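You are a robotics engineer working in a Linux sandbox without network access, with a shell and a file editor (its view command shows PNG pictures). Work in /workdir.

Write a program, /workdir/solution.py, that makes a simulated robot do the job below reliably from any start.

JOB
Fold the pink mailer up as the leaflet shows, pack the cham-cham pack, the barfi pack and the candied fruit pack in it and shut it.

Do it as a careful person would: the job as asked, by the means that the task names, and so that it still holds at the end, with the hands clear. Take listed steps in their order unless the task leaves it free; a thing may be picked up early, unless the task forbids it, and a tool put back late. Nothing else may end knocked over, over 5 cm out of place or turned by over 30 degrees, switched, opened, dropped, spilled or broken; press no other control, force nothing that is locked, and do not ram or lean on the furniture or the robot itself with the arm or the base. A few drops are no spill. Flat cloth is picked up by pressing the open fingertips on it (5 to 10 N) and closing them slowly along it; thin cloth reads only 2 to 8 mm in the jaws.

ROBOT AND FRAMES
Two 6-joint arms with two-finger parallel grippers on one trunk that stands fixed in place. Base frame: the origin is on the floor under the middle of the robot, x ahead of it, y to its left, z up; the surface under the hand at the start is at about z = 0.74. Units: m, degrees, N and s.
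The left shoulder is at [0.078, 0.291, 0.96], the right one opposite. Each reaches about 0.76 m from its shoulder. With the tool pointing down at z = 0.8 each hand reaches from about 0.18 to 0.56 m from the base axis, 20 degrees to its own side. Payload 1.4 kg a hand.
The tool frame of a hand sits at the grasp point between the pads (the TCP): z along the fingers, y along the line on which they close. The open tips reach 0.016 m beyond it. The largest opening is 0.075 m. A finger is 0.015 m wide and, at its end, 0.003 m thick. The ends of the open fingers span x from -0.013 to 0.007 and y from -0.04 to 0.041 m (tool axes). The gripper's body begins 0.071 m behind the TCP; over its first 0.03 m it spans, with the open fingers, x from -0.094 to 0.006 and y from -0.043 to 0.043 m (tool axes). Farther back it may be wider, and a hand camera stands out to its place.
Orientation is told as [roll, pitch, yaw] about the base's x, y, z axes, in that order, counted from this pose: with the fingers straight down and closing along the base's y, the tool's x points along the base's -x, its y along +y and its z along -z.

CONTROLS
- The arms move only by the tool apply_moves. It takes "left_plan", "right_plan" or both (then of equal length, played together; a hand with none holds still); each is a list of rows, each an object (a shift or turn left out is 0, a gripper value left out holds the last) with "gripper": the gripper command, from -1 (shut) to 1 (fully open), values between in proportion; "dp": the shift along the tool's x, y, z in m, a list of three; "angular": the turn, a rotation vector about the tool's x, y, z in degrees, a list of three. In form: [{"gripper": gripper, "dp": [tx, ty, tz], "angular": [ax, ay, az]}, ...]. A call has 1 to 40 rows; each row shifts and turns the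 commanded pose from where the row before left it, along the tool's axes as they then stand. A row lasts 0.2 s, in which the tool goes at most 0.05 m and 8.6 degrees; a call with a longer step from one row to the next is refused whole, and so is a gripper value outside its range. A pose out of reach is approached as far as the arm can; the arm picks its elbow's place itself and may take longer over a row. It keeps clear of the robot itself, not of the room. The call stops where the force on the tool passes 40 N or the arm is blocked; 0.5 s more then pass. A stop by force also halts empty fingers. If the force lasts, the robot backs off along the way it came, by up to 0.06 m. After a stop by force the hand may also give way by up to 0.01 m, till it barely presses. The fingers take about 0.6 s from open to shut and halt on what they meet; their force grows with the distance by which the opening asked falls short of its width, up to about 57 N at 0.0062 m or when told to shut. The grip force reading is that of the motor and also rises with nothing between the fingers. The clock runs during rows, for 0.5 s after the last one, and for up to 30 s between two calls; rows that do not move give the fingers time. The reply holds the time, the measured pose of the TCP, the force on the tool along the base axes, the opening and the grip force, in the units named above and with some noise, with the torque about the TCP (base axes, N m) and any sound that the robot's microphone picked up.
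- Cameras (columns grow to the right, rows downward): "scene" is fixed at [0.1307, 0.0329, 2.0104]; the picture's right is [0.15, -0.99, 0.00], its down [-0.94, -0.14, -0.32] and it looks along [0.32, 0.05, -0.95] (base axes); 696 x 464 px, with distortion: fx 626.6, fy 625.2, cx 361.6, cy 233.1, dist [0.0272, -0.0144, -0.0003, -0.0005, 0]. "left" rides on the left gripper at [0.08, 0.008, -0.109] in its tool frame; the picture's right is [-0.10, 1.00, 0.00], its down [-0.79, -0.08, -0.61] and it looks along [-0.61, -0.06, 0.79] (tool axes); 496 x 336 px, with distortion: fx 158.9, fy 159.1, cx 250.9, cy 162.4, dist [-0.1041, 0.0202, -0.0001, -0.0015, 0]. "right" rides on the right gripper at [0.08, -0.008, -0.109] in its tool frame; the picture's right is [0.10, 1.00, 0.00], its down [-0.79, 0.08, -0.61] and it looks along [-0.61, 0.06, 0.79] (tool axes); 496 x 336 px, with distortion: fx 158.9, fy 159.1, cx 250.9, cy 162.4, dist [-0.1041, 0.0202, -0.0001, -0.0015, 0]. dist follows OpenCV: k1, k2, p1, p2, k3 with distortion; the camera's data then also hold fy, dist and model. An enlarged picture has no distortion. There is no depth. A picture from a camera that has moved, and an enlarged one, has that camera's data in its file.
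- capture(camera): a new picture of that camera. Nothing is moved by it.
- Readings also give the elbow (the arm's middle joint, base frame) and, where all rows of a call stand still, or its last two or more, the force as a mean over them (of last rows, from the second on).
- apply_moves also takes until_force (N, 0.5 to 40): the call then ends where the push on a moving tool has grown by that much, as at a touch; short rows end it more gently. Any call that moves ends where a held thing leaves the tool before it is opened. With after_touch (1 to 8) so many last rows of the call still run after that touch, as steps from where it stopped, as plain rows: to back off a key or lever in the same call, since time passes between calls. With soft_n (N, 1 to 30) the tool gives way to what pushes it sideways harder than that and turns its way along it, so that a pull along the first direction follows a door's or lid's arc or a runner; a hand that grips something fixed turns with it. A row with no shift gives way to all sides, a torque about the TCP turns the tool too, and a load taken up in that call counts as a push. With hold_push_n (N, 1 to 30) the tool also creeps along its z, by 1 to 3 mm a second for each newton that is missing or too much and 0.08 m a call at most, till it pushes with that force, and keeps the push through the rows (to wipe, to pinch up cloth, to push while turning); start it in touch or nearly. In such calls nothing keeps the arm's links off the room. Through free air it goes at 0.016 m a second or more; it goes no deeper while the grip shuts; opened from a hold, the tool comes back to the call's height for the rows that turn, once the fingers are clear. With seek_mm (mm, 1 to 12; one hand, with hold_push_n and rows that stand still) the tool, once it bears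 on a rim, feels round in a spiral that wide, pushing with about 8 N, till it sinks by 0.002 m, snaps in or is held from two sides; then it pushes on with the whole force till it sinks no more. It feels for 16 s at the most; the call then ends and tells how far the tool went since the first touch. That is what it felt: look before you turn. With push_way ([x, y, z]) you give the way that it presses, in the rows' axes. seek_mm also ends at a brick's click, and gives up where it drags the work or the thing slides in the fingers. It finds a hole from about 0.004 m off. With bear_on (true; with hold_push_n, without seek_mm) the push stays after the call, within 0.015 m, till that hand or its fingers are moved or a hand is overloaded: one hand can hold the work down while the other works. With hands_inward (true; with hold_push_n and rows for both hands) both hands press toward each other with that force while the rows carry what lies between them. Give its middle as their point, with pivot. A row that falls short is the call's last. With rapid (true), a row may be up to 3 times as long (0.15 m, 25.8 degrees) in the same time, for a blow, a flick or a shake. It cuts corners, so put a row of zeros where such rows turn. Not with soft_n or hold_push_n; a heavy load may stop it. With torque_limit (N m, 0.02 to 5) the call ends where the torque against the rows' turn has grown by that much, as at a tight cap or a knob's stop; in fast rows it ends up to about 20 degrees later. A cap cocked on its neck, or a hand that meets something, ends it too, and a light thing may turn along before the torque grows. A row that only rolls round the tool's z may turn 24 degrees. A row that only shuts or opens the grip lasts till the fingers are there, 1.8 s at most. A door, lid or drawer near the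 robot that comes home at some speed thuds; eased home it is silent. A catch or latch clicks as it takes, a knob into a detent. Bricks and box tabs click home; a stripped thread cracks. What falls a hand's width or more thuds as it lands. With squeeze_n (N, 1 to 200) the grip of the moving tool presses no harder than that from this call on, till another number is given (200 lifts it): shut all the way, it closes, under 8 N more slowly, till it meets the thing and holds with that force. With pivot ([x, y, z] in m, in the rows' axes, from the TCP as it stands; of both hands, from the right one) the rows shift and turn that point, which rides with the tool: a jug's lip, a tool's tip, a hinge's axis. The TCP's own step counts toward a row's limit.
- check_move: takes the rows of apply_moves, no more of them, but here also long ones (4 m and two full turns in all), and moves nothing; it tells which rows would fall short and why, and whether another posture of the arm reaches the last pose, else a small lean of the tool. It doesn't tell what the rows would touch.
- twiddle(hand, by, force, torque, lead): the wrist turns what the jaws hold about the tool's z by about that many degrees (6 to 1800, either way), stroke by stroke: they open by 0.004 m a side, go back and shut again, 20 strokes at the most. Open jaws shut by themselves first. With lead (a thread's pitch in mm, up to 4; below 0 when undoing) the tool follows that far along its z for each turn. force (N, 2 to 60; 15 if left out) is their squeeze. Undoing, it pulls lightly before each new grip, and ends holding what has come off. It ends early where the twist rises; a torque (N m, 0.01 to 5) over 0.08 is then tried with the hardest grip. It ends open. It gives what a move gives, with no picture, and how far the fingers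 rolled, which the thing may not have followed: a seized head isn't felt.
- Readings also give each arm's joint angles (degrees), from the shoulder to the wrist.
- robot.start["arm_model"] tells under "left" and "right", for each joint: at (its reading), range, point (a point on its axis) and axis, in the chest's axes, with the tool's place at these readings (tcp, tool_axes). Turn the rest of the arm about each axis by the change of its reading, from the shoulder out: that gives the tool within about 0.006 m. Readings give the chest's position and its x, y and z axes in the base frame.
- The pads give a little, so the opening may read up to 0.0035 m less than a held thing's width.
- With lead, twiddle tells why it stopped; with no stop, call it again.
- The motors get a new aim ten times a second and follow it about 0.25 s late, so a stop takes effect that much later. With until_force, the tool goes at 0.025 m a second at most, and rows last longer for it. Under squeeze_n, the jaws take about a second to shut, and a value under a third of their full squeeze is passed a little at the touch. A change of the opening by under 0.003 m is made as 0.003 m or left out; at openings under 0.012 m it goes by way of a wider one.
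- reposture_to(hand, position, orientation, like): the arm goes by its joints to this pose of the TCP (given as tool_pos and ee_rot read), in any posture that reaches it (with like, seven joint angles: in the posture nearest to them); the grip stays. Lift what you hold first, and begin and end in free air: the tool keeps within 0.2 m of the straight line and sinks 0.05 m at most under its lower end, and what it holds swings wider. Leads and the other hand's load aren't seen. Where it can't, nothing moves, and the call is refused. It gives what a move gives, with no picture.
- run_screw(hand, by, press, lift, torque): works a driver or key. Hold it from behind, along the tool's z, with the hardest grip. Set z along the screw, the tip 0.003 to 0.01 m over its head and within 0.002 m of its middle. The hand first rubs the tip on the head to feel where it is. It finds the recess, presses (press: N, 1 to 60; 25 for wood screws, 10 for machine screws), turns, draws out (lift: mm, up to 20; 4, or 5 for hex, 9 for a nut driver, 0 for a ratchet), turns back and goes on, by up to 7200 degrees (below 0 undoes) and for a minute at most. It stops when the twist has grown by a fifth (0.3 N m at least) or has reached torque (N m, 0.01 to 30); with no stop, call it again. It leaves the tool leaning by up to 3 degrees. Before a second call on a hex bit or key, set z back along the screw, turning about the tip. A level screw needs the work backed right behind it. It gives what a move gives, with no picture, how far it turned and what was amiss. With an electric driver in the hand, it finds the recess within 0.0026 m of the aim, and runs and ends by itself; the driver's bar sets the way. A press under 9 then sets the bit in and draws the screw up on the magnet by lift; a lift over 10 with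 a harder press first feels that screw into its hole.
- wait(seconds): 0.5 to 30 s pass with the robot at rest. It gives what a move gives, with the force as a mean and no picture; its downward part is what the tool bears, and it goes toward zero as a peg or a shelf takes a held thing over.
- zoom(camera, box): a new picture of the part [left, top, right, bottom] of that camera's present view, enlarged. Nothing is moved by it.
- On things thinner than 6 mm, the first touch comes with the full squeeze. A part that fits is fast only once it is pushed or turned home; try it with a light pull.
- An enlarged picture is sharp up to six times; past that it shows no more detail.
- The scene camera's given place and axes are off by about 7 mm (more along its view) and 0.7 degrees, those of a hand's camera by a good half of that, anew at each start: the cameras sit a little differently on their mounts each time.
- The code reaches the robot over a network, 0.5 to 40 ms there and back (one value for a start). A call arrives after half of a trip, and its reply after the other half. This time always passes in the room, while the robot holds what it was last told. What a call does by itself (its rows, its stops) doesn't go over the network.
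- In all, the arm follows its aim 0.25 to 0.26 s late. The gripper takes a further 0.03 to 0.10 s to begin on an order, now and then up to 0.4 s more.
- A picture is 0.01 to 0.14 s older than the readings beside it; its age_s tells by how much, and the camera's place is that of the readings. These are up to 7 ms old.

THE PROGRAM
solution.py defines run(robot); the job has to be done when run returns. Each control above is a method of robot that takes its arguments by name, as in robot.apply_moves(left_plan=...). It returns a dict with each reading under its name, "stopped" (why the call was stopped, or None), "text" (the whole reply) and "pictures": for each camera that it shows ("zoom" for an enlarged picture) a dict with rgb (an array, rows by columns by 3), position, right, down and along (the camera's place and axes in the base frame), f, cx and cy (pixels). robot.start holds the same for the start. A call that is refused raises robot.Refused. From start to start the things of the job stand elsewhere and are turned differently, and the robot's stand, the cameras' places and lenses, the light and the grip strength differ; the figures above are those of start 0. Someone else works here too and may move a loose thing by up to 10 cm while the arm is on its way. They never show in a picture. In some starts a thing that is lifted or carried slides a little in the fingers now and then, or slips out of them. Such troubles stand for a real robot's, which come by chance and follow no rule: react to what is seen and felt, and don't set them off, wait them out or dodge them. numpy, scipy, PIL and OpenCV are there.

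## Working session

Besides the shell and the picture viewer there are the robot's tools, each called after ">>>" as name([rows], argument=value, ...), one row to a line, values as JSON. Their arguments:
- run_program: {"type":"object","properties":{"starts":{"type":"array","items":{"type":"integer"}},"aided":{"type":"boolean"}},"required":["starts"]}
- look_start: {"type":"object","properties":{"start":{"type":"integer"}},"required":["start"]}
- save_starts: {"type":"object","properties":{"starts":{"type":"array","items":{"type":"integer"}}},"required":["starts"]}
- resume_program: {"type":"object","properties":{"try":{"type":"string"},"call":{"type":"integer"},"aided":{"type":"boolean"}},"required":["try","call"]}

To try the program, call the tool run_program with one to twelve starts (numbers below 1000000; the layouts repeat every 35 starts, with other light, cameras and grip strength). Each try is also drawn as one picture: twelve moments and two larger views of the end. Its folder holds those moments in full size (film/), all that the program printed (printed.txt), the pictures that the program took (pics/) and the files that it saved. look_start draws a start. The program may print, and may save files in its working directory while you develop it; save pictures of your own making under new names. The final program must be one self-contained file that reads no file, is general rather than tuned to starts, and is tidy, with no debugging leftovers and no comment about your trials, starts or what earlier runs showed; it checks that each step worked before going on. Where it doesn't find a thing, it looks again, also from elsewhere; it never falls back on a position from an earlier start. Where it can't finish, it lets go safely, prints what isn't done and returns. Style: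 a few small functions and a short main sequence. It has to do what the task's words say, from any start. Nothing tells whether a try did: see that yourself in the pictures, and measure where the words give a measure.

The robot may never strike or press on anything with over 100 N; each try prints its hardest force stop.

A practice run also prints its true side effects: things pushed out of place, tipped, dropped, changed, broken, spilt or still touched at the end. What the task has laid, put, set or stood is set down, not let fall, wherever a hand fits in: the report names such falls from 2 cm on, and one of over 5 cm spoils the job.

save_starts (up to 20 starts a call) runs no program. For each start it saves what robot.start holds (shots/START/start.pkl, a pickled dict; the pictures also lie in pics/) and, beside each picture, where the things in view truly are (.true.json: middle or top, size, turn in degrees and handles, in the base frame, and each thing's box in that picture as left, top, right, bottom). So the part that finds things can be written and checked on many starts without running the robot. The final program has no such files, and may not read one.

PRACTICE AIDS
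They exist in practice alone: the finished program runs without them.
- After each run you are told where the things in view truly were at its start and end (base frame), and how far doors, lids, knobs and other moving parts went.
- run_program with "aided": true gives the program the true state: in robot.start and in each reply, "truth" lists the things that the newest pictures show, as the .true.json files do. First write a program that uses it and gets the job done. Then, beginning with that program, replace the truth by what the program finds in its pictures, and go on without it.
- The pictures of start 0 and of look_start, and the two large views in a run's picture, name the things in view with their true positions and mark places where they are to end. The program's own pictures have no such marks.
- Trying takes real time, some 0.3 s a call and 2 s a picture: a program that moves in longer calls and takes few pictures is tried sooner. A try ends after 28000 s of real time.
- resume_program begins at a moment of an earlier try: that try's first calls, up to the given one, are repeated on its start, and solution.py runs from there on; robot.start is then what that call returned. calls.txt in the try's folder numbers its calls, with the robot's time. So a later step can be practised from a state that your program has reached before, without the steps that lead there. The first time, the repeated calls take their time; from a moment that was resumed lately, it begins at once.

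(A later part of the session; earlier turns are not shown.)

```bash
cd /workdir; cat src/g_fold.py; cat dev/hooks.py; cat tools/build.sh tools/brief.sh
```

```text
# ---------------------------------------------------------------- moving the mailer

def itinerary(work, frame):
    """Poses by which the flat blank gets from a pose to its first place: to where it has room to turn, round, and on."""
    turn = wrap(angle_of(work.front_site) - angle_of(frame))
    if abs(turn) <= 25:
        return [frame, work.front_site]
    turned = [rot((angle_of(frame) + share * turn) * Z) for share in np.linspace(0, 1, int(abs(turn) / 56) + 2)]
    return [frame] + [pose(work.turning_centre - r @ BLANK_CENTRE, r) for r in turned] + [work.front_site]


def drag(work):
    """Slide the flat blank a stage toward its first place under two fingertips."""
    stages = itinerary(work, work.box.frame)[:3]
    frames = [blend(a, b, share) for a, b in zip(stages, stages[1:]) if max(gap(a, b)) > 4 for share in np.linspace(0, 1, 7)[1:]]
    frames = [stages[0]] + frames
    halfway = rot((angle_of(frames[0]) + wrap(angle_of(frames[-1]) - angle_of(frames[0])) / 2) * Z)
    paths = {hand: leaning_in(hand, [place(frame, [0, 12, CARD] + halfway.T @ Y * hand.side * 92) for frame in frames])
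             for hand in work.rig.hands}
    if None in paths.values():
        raise Failed("the mailer lies out of reach")
    slide(work.rig, paths, force=5)
    work.box = Box(frames[-1], work.box.angles)


def carry(work, goal):
    """Slide the mailer to a place by its upright front wall."""
    rig, hand = work.rig, work.rig.right
    point = work.box.local([35, -93, CARD / 2], "front")
    start, end = (lean(frame, point, 1, 10, 4, X) for frame in (work.box.frame, goal))
    rig.travel({hand: [over(start, 110), raised(start, 40)]}, grip={hand: 36})
    take_card(rig, {hand: start})
    rig.move({hand: end}, step=10, rest=1)
    work.box = Box(goal, work.box.angles)
    rig.grip({hand: 30}, rest=2)
    rig.back_off([hand], up=60)


def bring(work, site):
    """Have the mailer stand at a place, give or take a little."""
    for _ in range(9):
        distance, angle = gap(work.box.frame, site)
        if distance < 16 and angle < 7:
            return
        work.attempt(*((drag,) if work.box.angles["front"] < 60 else (carry, site)))
        work.look()
    raise Failed("the mailer could not be moved into place")


# ---------------------------------------------------------------- walls and ears

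def pry(work, hand, edge, outward, camera, back, weight, roll, squeeze, shove):
    """Lift a flat panel by its cut edge: one fingertip stands on the card, the other pad grips the edge, the hand rolls."""
    rig, box = work.rig, work.box
    outward, camera = box.way(outward), box.way(camera)
    axis = np.cross(outward, Z)
    foot = box.at([*edge, CARD]) - 67 * outward
    fingers = -Z - slope(back) * axis * np.sign(axis @ camera)
    stance = raised(turn_about(foot, -3.5 * axis) @ aim(foot + 37.5 * outward, fingers, camera), 6 * np.sin(np.radians(back)))

    def standing(target, toe, push=0):
        torque = np.cross(foot - target[:3, 3], (toe - weight) * Z)
        return target, np.r_[-(weight + toe) * Z - push * outward, torque / 1000]

    rig.travel({hand: [over(stance), raised(stance, 25)]}, grip={hand: 75})
    rig.move({hand: [stance, standing(stance, 4)]}, step=8)
    stance = pose(-4 * outward) @ stance
    rig.move({hand: standing(stance, 4)}, grip={hand: 0}, rest=4, squeeze_n=squeeze)
    rolled = [pose(-a * a / 300 * outward) @ turn_about(foot, a * axis) @ stance for a in np.linspace(3, roll, 7)]
    rolled = [target for target in rolled if hand.joints_for(target, hand.goal)[1] < 1] or rolled[:1]
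    rig.move({hand: [standing(stance, 4, shove)] + [standing(target, -3, shove) for target in rolled]}, step=5)
    rig.move({hand: [rolled[-1], raised(rolled[-1], 4)]}, grip={hand: 75}, squeeze_n=200)
    rig.move({hand: raised(turn_about(foot, -roll * axis) @ rolled[-1], 70)})


def push_over(work, s, name, edge, stance, holder, weight, push, step):
    """While one hand holds the card down, a fingertip goes under a lifted panel and lays it far over till it is creased."""
    rig, box = work.rig, work.box
    hand, other = hand_on(rig, s)
    outward = np.cross(Z, PANELS[name][2])

    def on_panel(point, angle):
        return by_pad(stance(np.r_[point[:2], max(point[2], 1.75)], angle), box.way(outward), 26)

    def swing(angles, push=0.0, seat=0.0):
        path = []
        for angle in angles:
            bent = box.bent({name: angle})
            force = bent.way(push * Z - seat * np.clip((60 - angle) / 30, 0, 1) * outward, name)
            path.append((on_panel(bent.local([*edge, 0] - 10 * outward, name), angle), force))
        return {hand: path, other: [(holder, -weight * Z - force * [1, 1, 0]) for _, force in path]}

    rim, angle = box.local([*edge, 0], name), box.angles[name]
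    outside, under = (on_panel(rim + reach * outward - 12 * Z, angle) for reach in (10, -6))
    rig.travel({hand: [over(outside), raised(outside, 35)], other: [over(holder), raised(holder, 25)]}, grip={hand: 26, other: 0})
    rig.move({other: [holder, (holder, -weight * Z)]}, step=8)
    rig.move({hand: [outside, (under, box.way(-2.2 * outward))]}, step=8)
    rig.move(swing(np.linspace(angle + 4, 157, 12), push, 2), step=step)
    rig.robot.wait(seconds=8)
    rig.move(swing([140, 120, 100, 81]), step=12)
    rig.back_off(rig.hands, up=85)


def pry_front(work):
    roll, back, shove = (27, 12, 6) if work.box.angles["front"] < 5 else (35, 15, 5)
    pry(work, work.rig.right, (45, -109.3), -Y, X, back, 22, roll, 14, shove)


def push_front(work):
    frame = work.box.frame
    push_over(work, 1, "front", (18, -109.3), lambda point, a: lean(frame, point, 1, 33, np.interp(a, [30, 100], [27, 10]), X),
              lowest(lean(frame, [-30, 16, CARD], -1, 32, 0)), weight=16, push=3.5, step=6)


def fold_front(work):
    """Raise the front wall."""
    work.look()
    pried = 0
    for _ in range(8):
        if work.box.angles["front"] > 68:
            return
        if pried == 0 or gap(work.box.frame, work.front_site)[0] > 40:
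            bring(work, work.front_site)
        if work.box.angles["front"] < 13 or pried < 2:
            pried += work.attempt(pry_front)
            work.look({"front": min(work.box.angles["front"] + 9, 20)})
        else:
            work.attempt(push_front)
            work.look({"front": 84})
    raise Failed("the front wall does not stay up")


def push_back_ear(work, s):
    frame = work.box.frame
    push_over(work, s, ("back ear", s), (s * 133.5, 74), lambda point, a: lean(frame, point, s, np.clip(60 - a / 2, 12, 36), 5),
              lowest(lean(frame, [-s * 35, 80, CARD], -s, 22, 5)), weight=10, push=1.5, step=8)


def turn_front_ear(work, s):
    """Grip an ear of the upright front wall and swing it far in."""
    rig, box, name = work.rig, work.box, ("front ear", s)
    hand, other = hand_on(rig, s)

    def on_ear(angle):
        return box.bent({name: angle, "front": (box.angles["front"] + 92) / 2}).panel(name) @ aim([s * 119, -76, 1.5], Y, -s * X)

    start, holder = box.angles[name], lowest(lean(box.frame, [-s * 130, 10, CARD], -s, 15, 0))
    while start < box.angles[name] + 24 and hand.posture_for(over(on_ear(start), 110)) is None:
        start += 4
    rig.travel({hand: [over(on_ear(start), 110), raised(on_ear(start), 45)], other: [over(holder), raised(holder, 25)]},
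               grip={hand: 40 + start - box.angles[name], other: 0})
    rig.move({other: [holder, (holder, -10 * Z)]}, step=8)
    take_card(rig, {hand: on_ear(start)})
    rig.move({hand: [on_ear(angle) for angle in np.linspace(start, 160, 9)]}, step=8, rest=1)
    rig.robot.wait(seconds=8)
    rig.move({hand: [on_ear(angle) for angle in (140, 120, 97)]}, step=12)
    rig.grip({hand: 25}, rest=2)
    rig.back_off(rig.hands, up=80)


def fold_ear(work, name):
    """Crease an ear so that it stays turned in."""
    kind, s = name
    for _ in range(4):
        if gap(work.box.frame, work.ear_site)[0] > 30 or gap(work.box.frame, work.ear_site)[1] > 12:
            bring(work, work.ear_site)
        if kind == "back ear" and work.box.angles[name] < 20:
            work.attempt(pry, hand_on(work.rig, s)[0], (s * 133.5, 74), s * X, -Y, 10, 19, 26, 12, 2)
            work.look({name: 10})
        work.attempt(push_back_ear if kind == "back ear" else turn_front_ear, s)
        work.look({name: 94})
        if work.box.angles[name] > 70:
            return
    raise Failed(f"a {kind} does not stay turned in")


def fold_ears(work):
    """Crease all four ears."""
    work.box = work.box.bent({("front ear", 1): 8, ("front ear", -1): 8})
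    for name in (("back ear", 1), ("back ear", -1), ("front ear", 1), ("front ear", -1)):
        fold_ear(work, name)


def on_back_ear(box, s, angle, pitch, along, out):
    """Fingertip pose on a back ear with the back wall at an angle."""
    return lean(box.frame, box.bent({"back": angle}).local([s * 85, 51.5 + along, out + 1.5], "back"), s, 0, pitch)


def raising(box, target, moment):
    """Station that turns the back wall with a moment (N mm) while it presses its crease onto the table."""
    force = -5 * Z
    torque = (np.cross(box.at([0, 51.5, 1.5]) - target[:3, 3], force) @ box.way(X) + moment) * box.way(X)
    return target, np.r_[force, torque / 1000]


def on_side(frame, s):
    """Fingertip pose that holds both ears of a side, or its finished wall."""
    return lean(frame, [s * 85, 10, 18], s, 0, 42)


def raise_back(work):
    """Raise the back wall by its ears, hand over hand; the left hand ends holding both left ears."""
    rig, box = work.rig, work.box
    left, right = rig.hands
    angle = box.angles["back"]
    if angle < 30:
        first = on_back_ear(box, -1, angle, angle, 24, 28)
        rig.travel({left: [over(first, 110), first @ pose(-40 * Z)]}, grip={left: 36})
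        take_card(rig, {left: first})
        turns = ((10, 250), (20, 350), (30, 250), (45, 180))
        rig.move({left: [raising(box, on_back_ear(box, -1, a, a, 24, 28), m) for a, m in turns if a > angle]}, step=7, rest=1)
        angle, box = 45, box.following(left)
    second = on_back_ear(box, 1, angle, angle - 37, 30, 33)
    rig.travel({right: [over(second @ pose(-45 * Z), 120), second @ pose(-45 * Z)]}, grip={right: 36})
    take_card(rig, {right: second})
    if work.box.angles["back"] < 30:
        rig.move({left: left.tips(left.goal), right: raising(box, second, 170)}, grip={left: 36}, rest=1)
        rig.back_off([left], 40)
    rig.travel({left: lean(work.tray_site, [-140, -15, 115], -1, 10, 35)})
    stages = [(Box(blend(box.frame, work.tray_site, share)), angle + share * (90 - angle)) for share in np.linspace(0.2, 1, 5)]
    rig.move({right: [raising(at, on_back_ear(at, 1, a, a - 37, 30, 33), 170) for at, a in stages]}, step=7, rest=1)
    work.box = Box(work.tray_site, box.angles | {"back": 90}).following(right)
    ears = on_side(work.box.frame, -1)
    rig.travel({left: ears @ pose(-55 * Z)}, grip={left: 36})
    take_card(rig, {left: ears})
    rig.move({right: right.tips(right.goal)}, grip={right: 25}, rest=2)
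    rig.back_off([right], 50)


def roll_side(work, s):
    """Lift a side from the table, roll it over the ears and press its tab home, while the other hand holds the far side."""
    rig, box = work.rig, work.box
    hand, other = hand_on(rig, s)
    hold, clicks = other.tips(other.goal), rig.clicks

    def at(point, out=0, force=(0, 0), opening=0):
        target = lean(box.frame, [s * point[0], -6, point[1]], s, out, 33) @ pose(5 * X)
        target = target @ pose(np.sign(target[:3, 1] @ box.way(s * X)) * opening / 2 * Y)
        return target, box.way([s * force[0], 0, force[1]]), opening

    def lifting(angle, push):
        bend = max(angle, 67)
        point = polar(polar(polar((88.3, 1.5), 122, angle), -17, bend), 5, bend - 90)
        force = polar(polar((0, 0), push, angle + 90), -np.interp(angle, [20, 60], [2.5, 0]), angle)
        return at(point, np.interp(angle, [60, 95], [32, 22]), force)

    def topping(angle, push, opening, out):
        return at(polar(polar((86.5, 60), 45, angle), 3.5, angle - 90), out, polar((0, 0), push, angle + 90), opening)

    def tucking(angle, push, out):
        point = polar(polar((82, 59.5), 42, angle), 1.5, angle - 90)
        return at(point, out, polar((0, 0), push, angle + 90), 96 - point[0])

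    rig.travel({hand: at((215, 90), 32)[0]}, grip={hand: 0})
    rig.move({other: turn_about(box.at([-s * 88, 0, 0]), box.way(-s * 8 * Y)) @ hold, hand: at((228, 40), 32)}, step=15, rest=1)
    rig.move({hand: [at((222, 16), 32), at((200, 14), 32)]}, step=12)
    rig.move({other: (hold, -5 * Z), hand: lifting(17, 1.5)}, step=8)
    rig.move({hand: [lifting(*a) for a in ((25, 2), (35, 1.5), (50, 1.2), (65, 1.2), (80, 1.2), (92, 1.2))]}, step=12)
    rig.move({hand: [topping(*a) for a in ((100, 3, 0, 20), (115, 4.5, 0, 18), (135, 3, 0, 15), (135, 3, 45, 15),
                                           (150, 2.5, 52, 12), (165, 2.5, 56, 10), (180, 2.5, 58, 10))]}, step=6)
    rig.move({hand: [tucking(*a) for a in ((190, 3, 10), (205, 3, 10), (220, 2.5, 8), (235, 2.5, 6), (250, 2.5, 3),
                                           (258, 2.5, 0))]}, step=5, rest=1)
    rig.move({hand: at((86, 25))[0]}, rest=1)
    rig.grip({hand: 0}, rest=4)
    for squeeze in (6, 6, 4, 8):
        if rig.clicks == clicks:
            stroke_down(rig, hand, at((86, 27))[0], at((86, 10))[0], squeeze)
    rig.grip({hand: 22}, rest=2, squeeze_n=200)
    rig.back_off([hand], 72)


def stroke_down(rig, hand, high, low, squeeze):
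    """Squeeze a rolled side lightly, which holds its tab over the slot, and stroke it down."""
    rig.grip({hand: 18}, rest=2)
    rig.move({hand: high}, rest=1)
    rig.grip({hand: 0}, rest=5, squeeze_n=squeeze)
    rig.move({hand: [(high, -6 * Z), (low, -10 * Z), (low, -10 * Z), low]}, step=3)


def press_top(work, s):
    """Press a rolled side fully home with the fingertips' edge across its top."""
    rig, hand = work.rig, hand_on(work.rig, s)[0]
    top = lean(work.box.frame, [s * 83, -8, 62], s, -3, 10, s * X)
    rig.travel({hand: [over(top, 120), raised(top, 18)]}, grip={hand: 0})
    rig.move({hand: [top, (top, -13 * Z)]}, step=6, rest=3)
    rig.back_off([hand], up=45)


def rolled(s):
    return {(name, s): 90 for name in ("outer", "top", "inner", "front ear", "back ear")}


TRAY = {"front": 90, "back": 90} | rolled(1) | rolled(-1)


def fold_right_side(work):
    """Raise the back wall and roll the right side, which locks it."""
    rig = work.rig
    for _ in range(3):
        if work.attempt(raise_back):
            work.look({"back": 90}, [rig.right])
            if work.box.angles["back"] > 75:
                break
            release(rig)
        work.look({"back": 45})
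    else:
        raise Failed("the back wall could not be held up")
    roll_side(work, 1)
    rig.move({rig.left: rig.left.tips(rig.left.goal)}, grip={rig.left: 30}, rest=2)
    rig.back_off([rig.left], 55, 30)
    work.box = work.box.bent(rolled(1))
    work.look({"back": 90, ("outer", 1): 90})
    if min(work.box.angles["back"], work.box.angles["outer", 1]) < 75:
        raise Failed("the right side has come undone")
    press_top(work, 1)


def fold_left_side(work):
    """Hold the finished right side and roll the left one."""
    rig = work.rig
    wall = on_side(work.box.frame, 1)
    rig.travel({rig.right: [over(wall @ pose(-72 * Z), 110), wall @ pose(-72 * Z)]}, grip={rig.right: 36})
    rig.move({rig.right: wall}, step=12)
    rig.grip({rig.right: 0})
    roll_side(work, -1)
    rig.move({rig.right: wall}, grip={rig.right: 30}, rest=2)
    rig.back_off([rig.right], 72, 20)
    work.box = work.box.bent(TRAY)
    work.look({("outer", 1): 90, ("outer", -1): 90})
    if min(work.box.angles["outer", s] for s in (1, -1)) < 75:
        raise Failed("a side has come undone")
    press_top(work, -1)
    work.box = work.box.bent(TRAY)


# ---- dev hooks
import pickle, json, time, os, builtins, traceback, sys
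np.set_printoptions(precision=1, suppress=True, linewidth=200)
_log = open('log.txt', 'w') if 'NOLOG' not in globals() else None
def log(*a, **k):
    builtins.print(*[round(float(x), 2) if isinstance(x, (float, np.floating)) else x for x in a], **k, file=_log, flush=True)
SHORT = {'front wall': 'F', 'back wall': 'B', 'lid': 'L', 'tuck flap': 'T'}
NAMES = {'front wall': 'front', 'back wall': 'back', 'lid': 'lid', 'tuck flap': 'flap'}
for _s, _k in (('left', -1), ('right', 1)):
    for _n, _m, _c in (('front ear', 'front ear', 'fe'), ('back ear', 'back ear', 'be'), ('lid wing', 'wing', 'w'), ('outer wall', 'outer', 'o'), ('wall top', 'top', 't'), ('inner wall', 'inner', 'i')):
        NAMES[f'{_s} {_n}'] = (_m, _k); SHORT[f'{_s} {_n}'] = _s[0] + _c
KEY = {NAMES[n]: SHORT[n] for n in NAMES}
class G: work = None; spy = None; shift = np.eye(4); looks = 0; first = {}
class Spy:
    """counts calls, keeps truth"""
    def __init__(s, robot, n=0):
        s._r = robot; s.start = robot.start; s.Refused = robot.Refused; s.n = n; s.truth = {}; s.fresh = {}; s.clock = 0; s.force = {}; s.note(robot.start); G.spy = s
    def note(s, r):
        if r.get('truth'): s.fresh = {t['name'].replace('pink mailer ', ''): t for t in r['truth']}; s.truth.update(s.fresh)
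        s.clock = r.get('clock', s.clock)
        for h in ('left', 'right'): s.force[h] = np.array(r.get(h + '_ft_force', s.force.get(h, np.zeros(3))))
        if r.get('stopped'): log('  STOP', s.n, r['stopped'][:200])
        for line in r.get('text', '').split('\n'):
            if any(w in line.lower() for w in ('sound', 'click', 'thud', 'short', 'heard')): log('  TEXT', s.n, line[:260])
    def __getattr__(s, name):
        if name.startswith('_'): raise AttributeError(name)
        def f(**k):
            try: r = getattr(s._r, name)(**k)
            except s.Refused as e:
                log('  REFUSED', s.n, str(e)[:300]); raise
            s.n += 1; s.note(r); return r
        return f
def true_frame(t): return on_table(t['centre'][0]*1000, t['centre'][1]*1000, t['yaw'])
def tbox(t=None, f=None):
    t, f = t or G.spy.truth, f or t or G.spy.fresh
    if 'pink mailer' not in t: return None
    m = t['pink mailer']; yaw = [m['yaw']]
    for n, off in (('back wall', 0), ('front wall', 180), ('right outer wall', -90), ('left outer wall', 90)):
        if n in f and 'pink mailer' in f: yaw.append(m['yaw'] + wrap(np.degrees(np.arctan2(f[n]['axis'][1], f[n]['axis'][0])) - off - m['yaw']))
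    return Box(G.shift @ on_table(m['centre'][0]*1000, m['centre'][1]*1000, np.mean(yaw)), {NAMES[n]: v['now'] for n, v in t.items() if n in NAMES})
def diff(a, b, m=360): e = inverse(b) @ a; return np.r_[e[:2, 3], (angle_of(e) + m/2) % m - m/2]
def xy(f): return f'[{f[0,3]:.0f} {f[1,3]:.0f} y{angle_of(f):.0f}]'
def angs(b): return ' '.join(f'{KEY[n]}{a:.0f}' for n, a in b.angles.items() if n in KEY and abs(a) > 0.6)
def tr():
    b = tbox()
    if b is None: return ''
    m = G.spy.truth['pink mailer']
    return f"{xy(b.frame)}{'' if m['tilt'] == 0 else ' t%d' % m['tilt']} " + angs(b)
def tpacks():
    b = tbox(); out = ''
    for n, t in G.spy.truth.items():
        if 'pack' in n:
            p = place(G.shift, np.array(t['centre']) * 1000); l = place(inverse(b.frame), p)
            out += f" {n[:4]}" + (f"in{l.round()}y{wrap(t['yaw'] - angle_of(b.frame)):.0f}" if abs(l[0]) < 90 and abs(l[1]) < 60 else f"{p.round()}y{t['yaw']:.0f}") + (f"t{t['tilt']}" if t['tilt'] else '')
    return out
def caller():
    f = sys._getframe(2)
    while f.f_code.co_name in ('travel', 'grip', 'back_off', 'both', '<genexpr>', '<dictcomp>', '_move'): f = f.f_back
    return f'{f.f_code.co_name}:{f.f_lineno}'
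_move0 = Rig.move
def _move(rig, plans, *a, **k):
    try: return _move0(rig, plans, *a, **k)
    finally:
        if G.work is not None:
            out = f'#{G.spy.n} t{G.spy.clock:.0f} {caller()} '; box = (tbox() or G.work.box).frame
            for h in plans:
                p = h.tips()[:3, 3]; e = p - h.tips(h.goal)[:3, 3]
                out += f'{h.name[0]}{place(inverse(box), p).round().astype(int).tolist()} e{(e @ box[:3, :3]).round().astype(int).tolist()} r{gap(h.tips(), h.tips(h.goal))[1]:.0f} w{h.width:.1f} '.replace(',', '')
            log(out + '| ' + tr())
Rig.move = _move
def pack_view(v):
    return v.lens, cv2.imencode('.jpg', v.rgb, [1, 96, cv2.IMWRITE_JPEG_SAMPLING_FACTOR, cv2.IMWRITE_JPEG_SAMPLING_FACTOR_444])[1], v.name, v.q, v.frame, v.gain
def unpack_view(lens, jpg, name, q, frame, gain):
    v = View(dict(lens, rgb=cv2.imdecode(jpg, 1)), name, q); v.frame, v.gain = frame, gain; return v
_view0 = View.__init__
def _view(v, picture, *a):
    _view0(v, picture, *a); v.rgb = np.ascontiguousarray(np.asarray(picture['rgb'])[..., :3]).astype(np.uint8)
View.__init__ = _view
def dump(kind, views, **more):
    if _log is None: return
    pickle.dump(dict(views=[pack_view(v) for v in views], truth=G.spy.truth, fresh=G.spy.fresh, shift=G.shift, **more), open(f'{kind}_{G.spy.n:03d}.pkl', 'wb'))
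def undump(path):
    d = pickle.load(open(path, 'rb')); d['views'] = [unpack_view(*v) for v in d['views']]; return d
_fit0 = fit_box
def fit_box(views, box, names=(), *a, **k):
    t0 = time.process_time(); found, agreed = _fit0(views, box, names, *a, **k)
    if _log:
        b = tbox(); dump('look', views, frame=box.frame, angles=box.angles, names=names)
        log(f'LOOK #{G.spy.n} agreed {agreed:.2f} {xy(found.frame)} moved', diff(found.frame, box.frame), *(['err', diff(found.frame, b.frame)] if b else []),
            *[f'{KEY[n]}{found.angles[n]:.0f}' + (f'/{b.angles[n]:.0f}' if b else '') for n in names], f'cpu{time.process_time() - t0:.1f}', tpacks() if b else '')
    return found, agreed
_fitp0 = fit_pack
def fit_pack(views, pack, frame, *a, **k):
    found, agreed = _fitp0(views, pack, frame, *a, **k)
    if _log:
        t = G.spy.truth.get(pack.name)
        if len(views) < 10: dump('pack', views, frame=frame, name=pack.name)
        log(f'PACK #{G.spy.n} {pack.name[:5]} agreed {agreed:.2f} {xy(found)}', *(['err', diff(found, G.shift @ true_frame(t), 90)] if t else []))
    return found, agreed
_attempt0 = Work.attempt
def _attempt(work, action, *a, **k):
    def logged(*a):
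        try: return action(*a)
        except Exception as e: log('FAILED', action.__name__, type(e).__name__, str(e)[:200]); raise
    log('TRY', action.__name__, *[x.name if hasattr(x, 'name') else xy(x) if getattr(x, 'shape', 0) == (4, 4) else x for x in a[:2]])
    return _attempt0(work, logged, *a, **k)
Work.attempt = _attempt
_cal0 = calibrate
def calibrate(rig):
    blank, views = _cal0(rig)
    if _log:
        if 'pink mailer' in G.spy.truth: G.shift = np.eye(4); G.shift = blank @ inverse(tbox().frame)
        log('CAL', xy(blank), 'shift', diff(G.shift @ on_table(400, 0, 0), on_table(400, 0, 0)), 't', G.spy.clock, [h.offsets for h in rig.hands])
    return blank, views
def save(work, tag):
    rig = work.rig
    d = {k: v for k, v in work.__dict__.items() if k not in ('rig', 'box', 'loose', 'views', 'packed')}
    pk = lambda ps: [{k: v for k, v in p.__dict__.items() if k != 'colour'} for p in ps]
    pickle.dump(dict(n=G.spy.n, truth=G.spy.truth, shift=G.shift, hands=[h.__dict__ for h in rig.hands], rig={k: v for k, v in rig.__dict__.items() if k not in ('left', 'right', 'hands', 'robot')},
                     work=d, box=(work.box.frame, work.box.angles), loose=pk(work.loose), views=[pack_view(v) for v in work.views]), open(f'ck_{tag}.pkl', 'wb'))
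    log('CHECKPOINT', tag, 'call', G.spy.n, 't', G.spy.clock, f'cpu{time.process_time():.0f}')
def load_rig(robot, d):
    rig = Rig.__new__(Rig); rig.__dict__.update(d['rig']); rig.hands = (Hand.__new__(Hand), Hand.__new__(Hand))
    for h, v in zip(rig.hands, d['hands']): h.__dict__.update(v)
    rig.left, rig.right = rig.hands; rig.robot = Spy(robot, d['n']); rig.robot.truth = dict(d['truth'], **rig.robot.truth); G.shift = d['shift']
    return rig
def load(robot, path):
    d = pickle.load(open('/workdir/runs/' + path, 'rb'))
    work = Work.__new__(Work); work.__dict__.update(d['work']); work.rig = load_rig(robot, d); work.box = Box(*d['box']); work.views = [unpack_view(*v) for v in d['views']]
    work.loose = []
    for p in packs():
        for v in d['loose']:
            if v['name'] == p.name: p.frame = v['frame']; work.loose.append(p)
    G.work = work
    return work
def sites(work): return f'edge {work.edge} front {xy(work.front_site)} ear {xy(work.ear_site)} tray {xy(work.tray_site)} turn {work.turning_centre[:2].round()}'
RESUME, UNTIL = None, None
def run(robot):
    t0 = time.time(); names = [s.__name__ for s in STEPS]; steps = list(STEPS); rig = None
    try:
        if RESUME:
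            work = load(robot, f'{RESUME[0]}/ck_{RESUME[1]}.pkl'); steps = steps[names.index(RESUME[1]):]; rig = work.rig
        else:
            rig = Rig(Spy(robot)); G.work = work = Work(rig)
        log('SITES', sites(work))
        for step in steps:
            save(work, step.__name__)
            if step.__name__ == UNTIL: break
            step(work)
        log('END', G.spy.clock, tr(), tpacks() if tbox() else '')
    except (Failed, robot.Refused) as e:
        log('GIVEN UP', G.spy.n, e, '|', ' > '.join(f'{f.name}:{f.lineno}' for f in traceback.extract_tb(e.__traceback__))); release(rig); print('given up:', e)
    except Exception: log(traceback.format_exc()); print('crash')
    log('real', time.time() - t0, 'cpu', time.process_time())
#!/bin/bash
# build.sh <exp files>: dev build
cd /workdir; cat src/*.py dev/hooks.py "$@" > solution.py; python3 -m py_compile solution.py
#!/bin/bash
# brief.sh run: looks, tries and failures of a run
grep -E "LOOK|TRY|FAILED|STOP|TEXT|REFUSED|GIVEN|real|CHECKPOINT|END|Error|File" /workdir/runs/$1/log.txt | sed -E 's/ cpu[0-9.]+ .*//; s/agreed //; s/ +/ /g' | cut -c1-${2:-150}
```

```bash
cd /workdir; ls runs/065_start1 | head -80 | tr '\n' ' '; echo; grep -n "CHECKPOINT pack_all" runs/065_start1/log.txt; awk '/CHECKPOINT pack_all/{f=1} f' runs/065_start1/log.txt | grep -E "LOOK|PACK|TRY|FAILED|STOP|TEXT|GIVEN" | cut -c1-230
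```

```text
calls.txt ck_fold_ears.pkl ck_fold_front.pkl ck_fold_left_side.pkl ck_fold_right_side.pkl ck_make_room.pkl ck_pack_all.pkl film film.png log.txt look_065.pkl look_072.pkl look_079.pkl look_086.pkl look_093.pkl look_100.pkl look_107.pkl look_114.pkl look_123.pkl look_132.pkl look_141.pkl look_151.pkl look_160.pkl look_170.pkl look_179.pkl look_189.pkl look_201.pkl look_213.pkl look_231.pkl look_251.pkl look_277.pkl look_294.pkl look_310.pkl look_313.pkl look_325.pkl look_328.pkl look_343.pkl look_346.pkl look_361.pkl look_364.pkl look_379.pkl look_382.pkl pack_034.pkl pack_042.pkl pack_044.pkl pack_052.pkl pack_054.pkl pack_062.pkl pack_282.pkl pack_294.pkl pack_298.pkl pack_300.pkl pack_313.pkl pack_315.pkl pack_328.pkl pack_332.pkl pack_336.pkl pack_346.pkl pack_350.pkl pack_354.pkl pack_364.pkl pack_368.pkl pack_372.pkl pack_382.pkl pack_386.pkl pack_390.pkl pics printed.txt solution.py 
257:CHECKPOINT pack_all call 280 t 627.0 cpu21
TRY put_in cham-cham pack
PACK #282 cham- agreed 0.95 [431 -290 y5] err [ 3.4 -2.5  0.3]
  TEXT 286 right hand out of reach, approached as far as the arm can: row 22 (row 22: the arm would meet the other arm; short by 0.033 m and 0.0 degrees)
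FAILED put_in Failed right hand out of reach, approached as far as the arm can: row 22 (row 22: the arm would meet the other arm; short by 0.033 m and 0.0 deg
LOOK #294 agreed 0.97 [384 -5 y-86] moved [-0.5  0.   0. ] err [-0.2  4.9  0. ] cpu0.2  cham[ 428. -291.  752.]y5 barf[395. 290. 750.]y-166 cand[ 518. -243.  750.]y-165
PACK #294 cham- agreed 0.00 [583 -15 y-54] err [176.9 262.6  31.8]
PACK #298 cham- agreed 0.93 [430 -292 y5] err [ 2.  -1.6  0.3]
TRY put_in cham-cham pack
PACK #300 cham- agreed 0.94 [432 -293 y5] err [ 3.2 -2.2  0.3]
LOOK #310 agreed 0.78 [384 -6 y-85] moved [ 0.8 -0.5  0.1] err [0.4 3.4 0.2] cpu0.2  chamin[ 9. 10. 15.]y-179 barf[395. 290. 750.]y-166 cand[ 518. -243.  750.]y-165
LOOK #313 agreed 0.71 [384 -6 y-86] moved [ 0.8 -0.2  0. ] err [0.4 3.7 0.1] cpu0.4  chamin[ 9. 10. 15.]y-179 barf[395. 290. 750.]y-166 cand[ 518. -243.  750.]y-165
PACK #313 cham- agreed 0.53 [396 -16 y-86] err [-2.8 -4.9 -0.2]
TRY put_in barfi pack
PACK #315 barfi agreed 0.80 [396 295 y14] err [-2.2 -4.4  0.3]
LOOK #325 agreed 0.75 [383 -4 y-86] moved [-2.  -0.8 -0.5] err [-1.6  2.9 -0.5] cpu0.2  chamin[ 9. 10. 15.]y-179 barfin[-30.   4.  37.]y180 cand[ 518. -243.  750.]y-165
LOOK #328 agreed 0.66 [384 -4 y-86] moved [-2.   0.  -0.5] err [-1.6  3.7 -0.4] cpu0.3  chamin[ 9. 10. 15.]y-179 barfin[-30.   4.  37.]y180 cand[ 518. -243.  750.]y-165
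PACK #328 barfi agreed 0.03 [389 28 y-93] err [ 3.6 -6.4 -6.7]
PACK #332 barfi agreed 0.26 [392 26 y92] err [ 1.3 -9.2 -1.7]
PACK #336 barfi agreed 0.84 [527 663 y44] err [ 627.8 -185.8   40.3]
TRY put_in barfi pack
FAILED put_in Failed there is no room to grip the barfi pack
LOOK #343 agreed 0.75 [383 -5 y-86] moved [ 0.5 -1.   0.5] err [-1.1  2.7  0. ] cpu0.2  chamin[ 9. 10. 15.]y-179 barfin[-30.   4.  37.]y180 cand[ 518. -243.  750.]y-165
LOOK #346 agreed 0.66 [383 -5 y-86] moved [ 0.5 -1.   0.5] err [-1.1  2.7  0.1] cpu0.3  chamin[ 9. 10. 15.]y-179 barfin[-30.   4.  37.]y180 cand[ 518. -243.  750.]y-165
PACK #346 barfi agreed 0.03 [388 29 y-94] err [ 4.2 -5.4 -8.2]
PACK #350 barfi agreed 0.27 [392 26 y91] err [ 1.1 -9.2 -2.7]
PACK #354 barfi agreed 0.84 [526 663 y44] err [ 628.3 -185.3   40.3]
TRY put_in barfi pack
FAILED put_in Failed there is no room to grip the barfi pack
LOOK #361 agreed 0.75 [383 -5 y-86] moved [ 0.  -0.2 -0.4] err [-1.1  2.4 -0.3] cpu0.2  chamin[ 9. 10. 15.]y-179 barfin[-30.   4.  37.]y180 cand[ 518. -243.  750.]y-165
LOOK #364 agreed 0.66 [383 -5 y-86] moved [-0.   0.5 -0.5] err [-1.1  3.2 -0.4] cpu0.3  chamin[ 9. 10. 15.]y-179 barfin[-30.   4.  37.]y180 cand[ 518. -243.  750.]y-165
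PACK #364 barfi agreed 0.03 [388 28 y-92] err [ 3.4 -5.9 -5.7]
PACK #368 barfi agreed 0.27 [393 25 y93] err [  0.6 -10.1  -1.2]
PACK #372 barfi agreed 0.84 [527 663 y44] err [ 628.1 -185.8   40.3]
TRY put_in barfi pack
FAILED put_in Failed there is no room to grip the barfi pack
LOOK #379 agreed 0.75 [383 -5 y-86] moved [-0.  -0.5  0.5] err [-1.1  2.7  0. ] cpu0.2  chamin[ 9. 10. 15.]y-179 barfin[-30.   4.  37.]y180 cand[ 518. -243.  750.]y-165
LOOK #382 agreed 0.66 [383 -5 y-86] moved [0.  0.  0.5] err [-1.1  3.2  0.1] cpu0.3  chamin[ 9. 10. 15.]y-179 barfin[-30.   4.  37.]y180 cand[ 518. -243.  750.]y-165
PACK #382 barfi agreed 0.02 [387 28 y-94] err [ 3.4 -4.7 -7.2]
PACK #386 barfi agreed 0.25 [392 26 y94] err [ 0.9 -9.9  0.3]
PACK #390 barfi agreed 0.86 [527 664 y44] err [ 629.  -186.    40.3]
GIVEN UP 390 the barfi pack could not be put in | run:1808 > pack_all:1170
```

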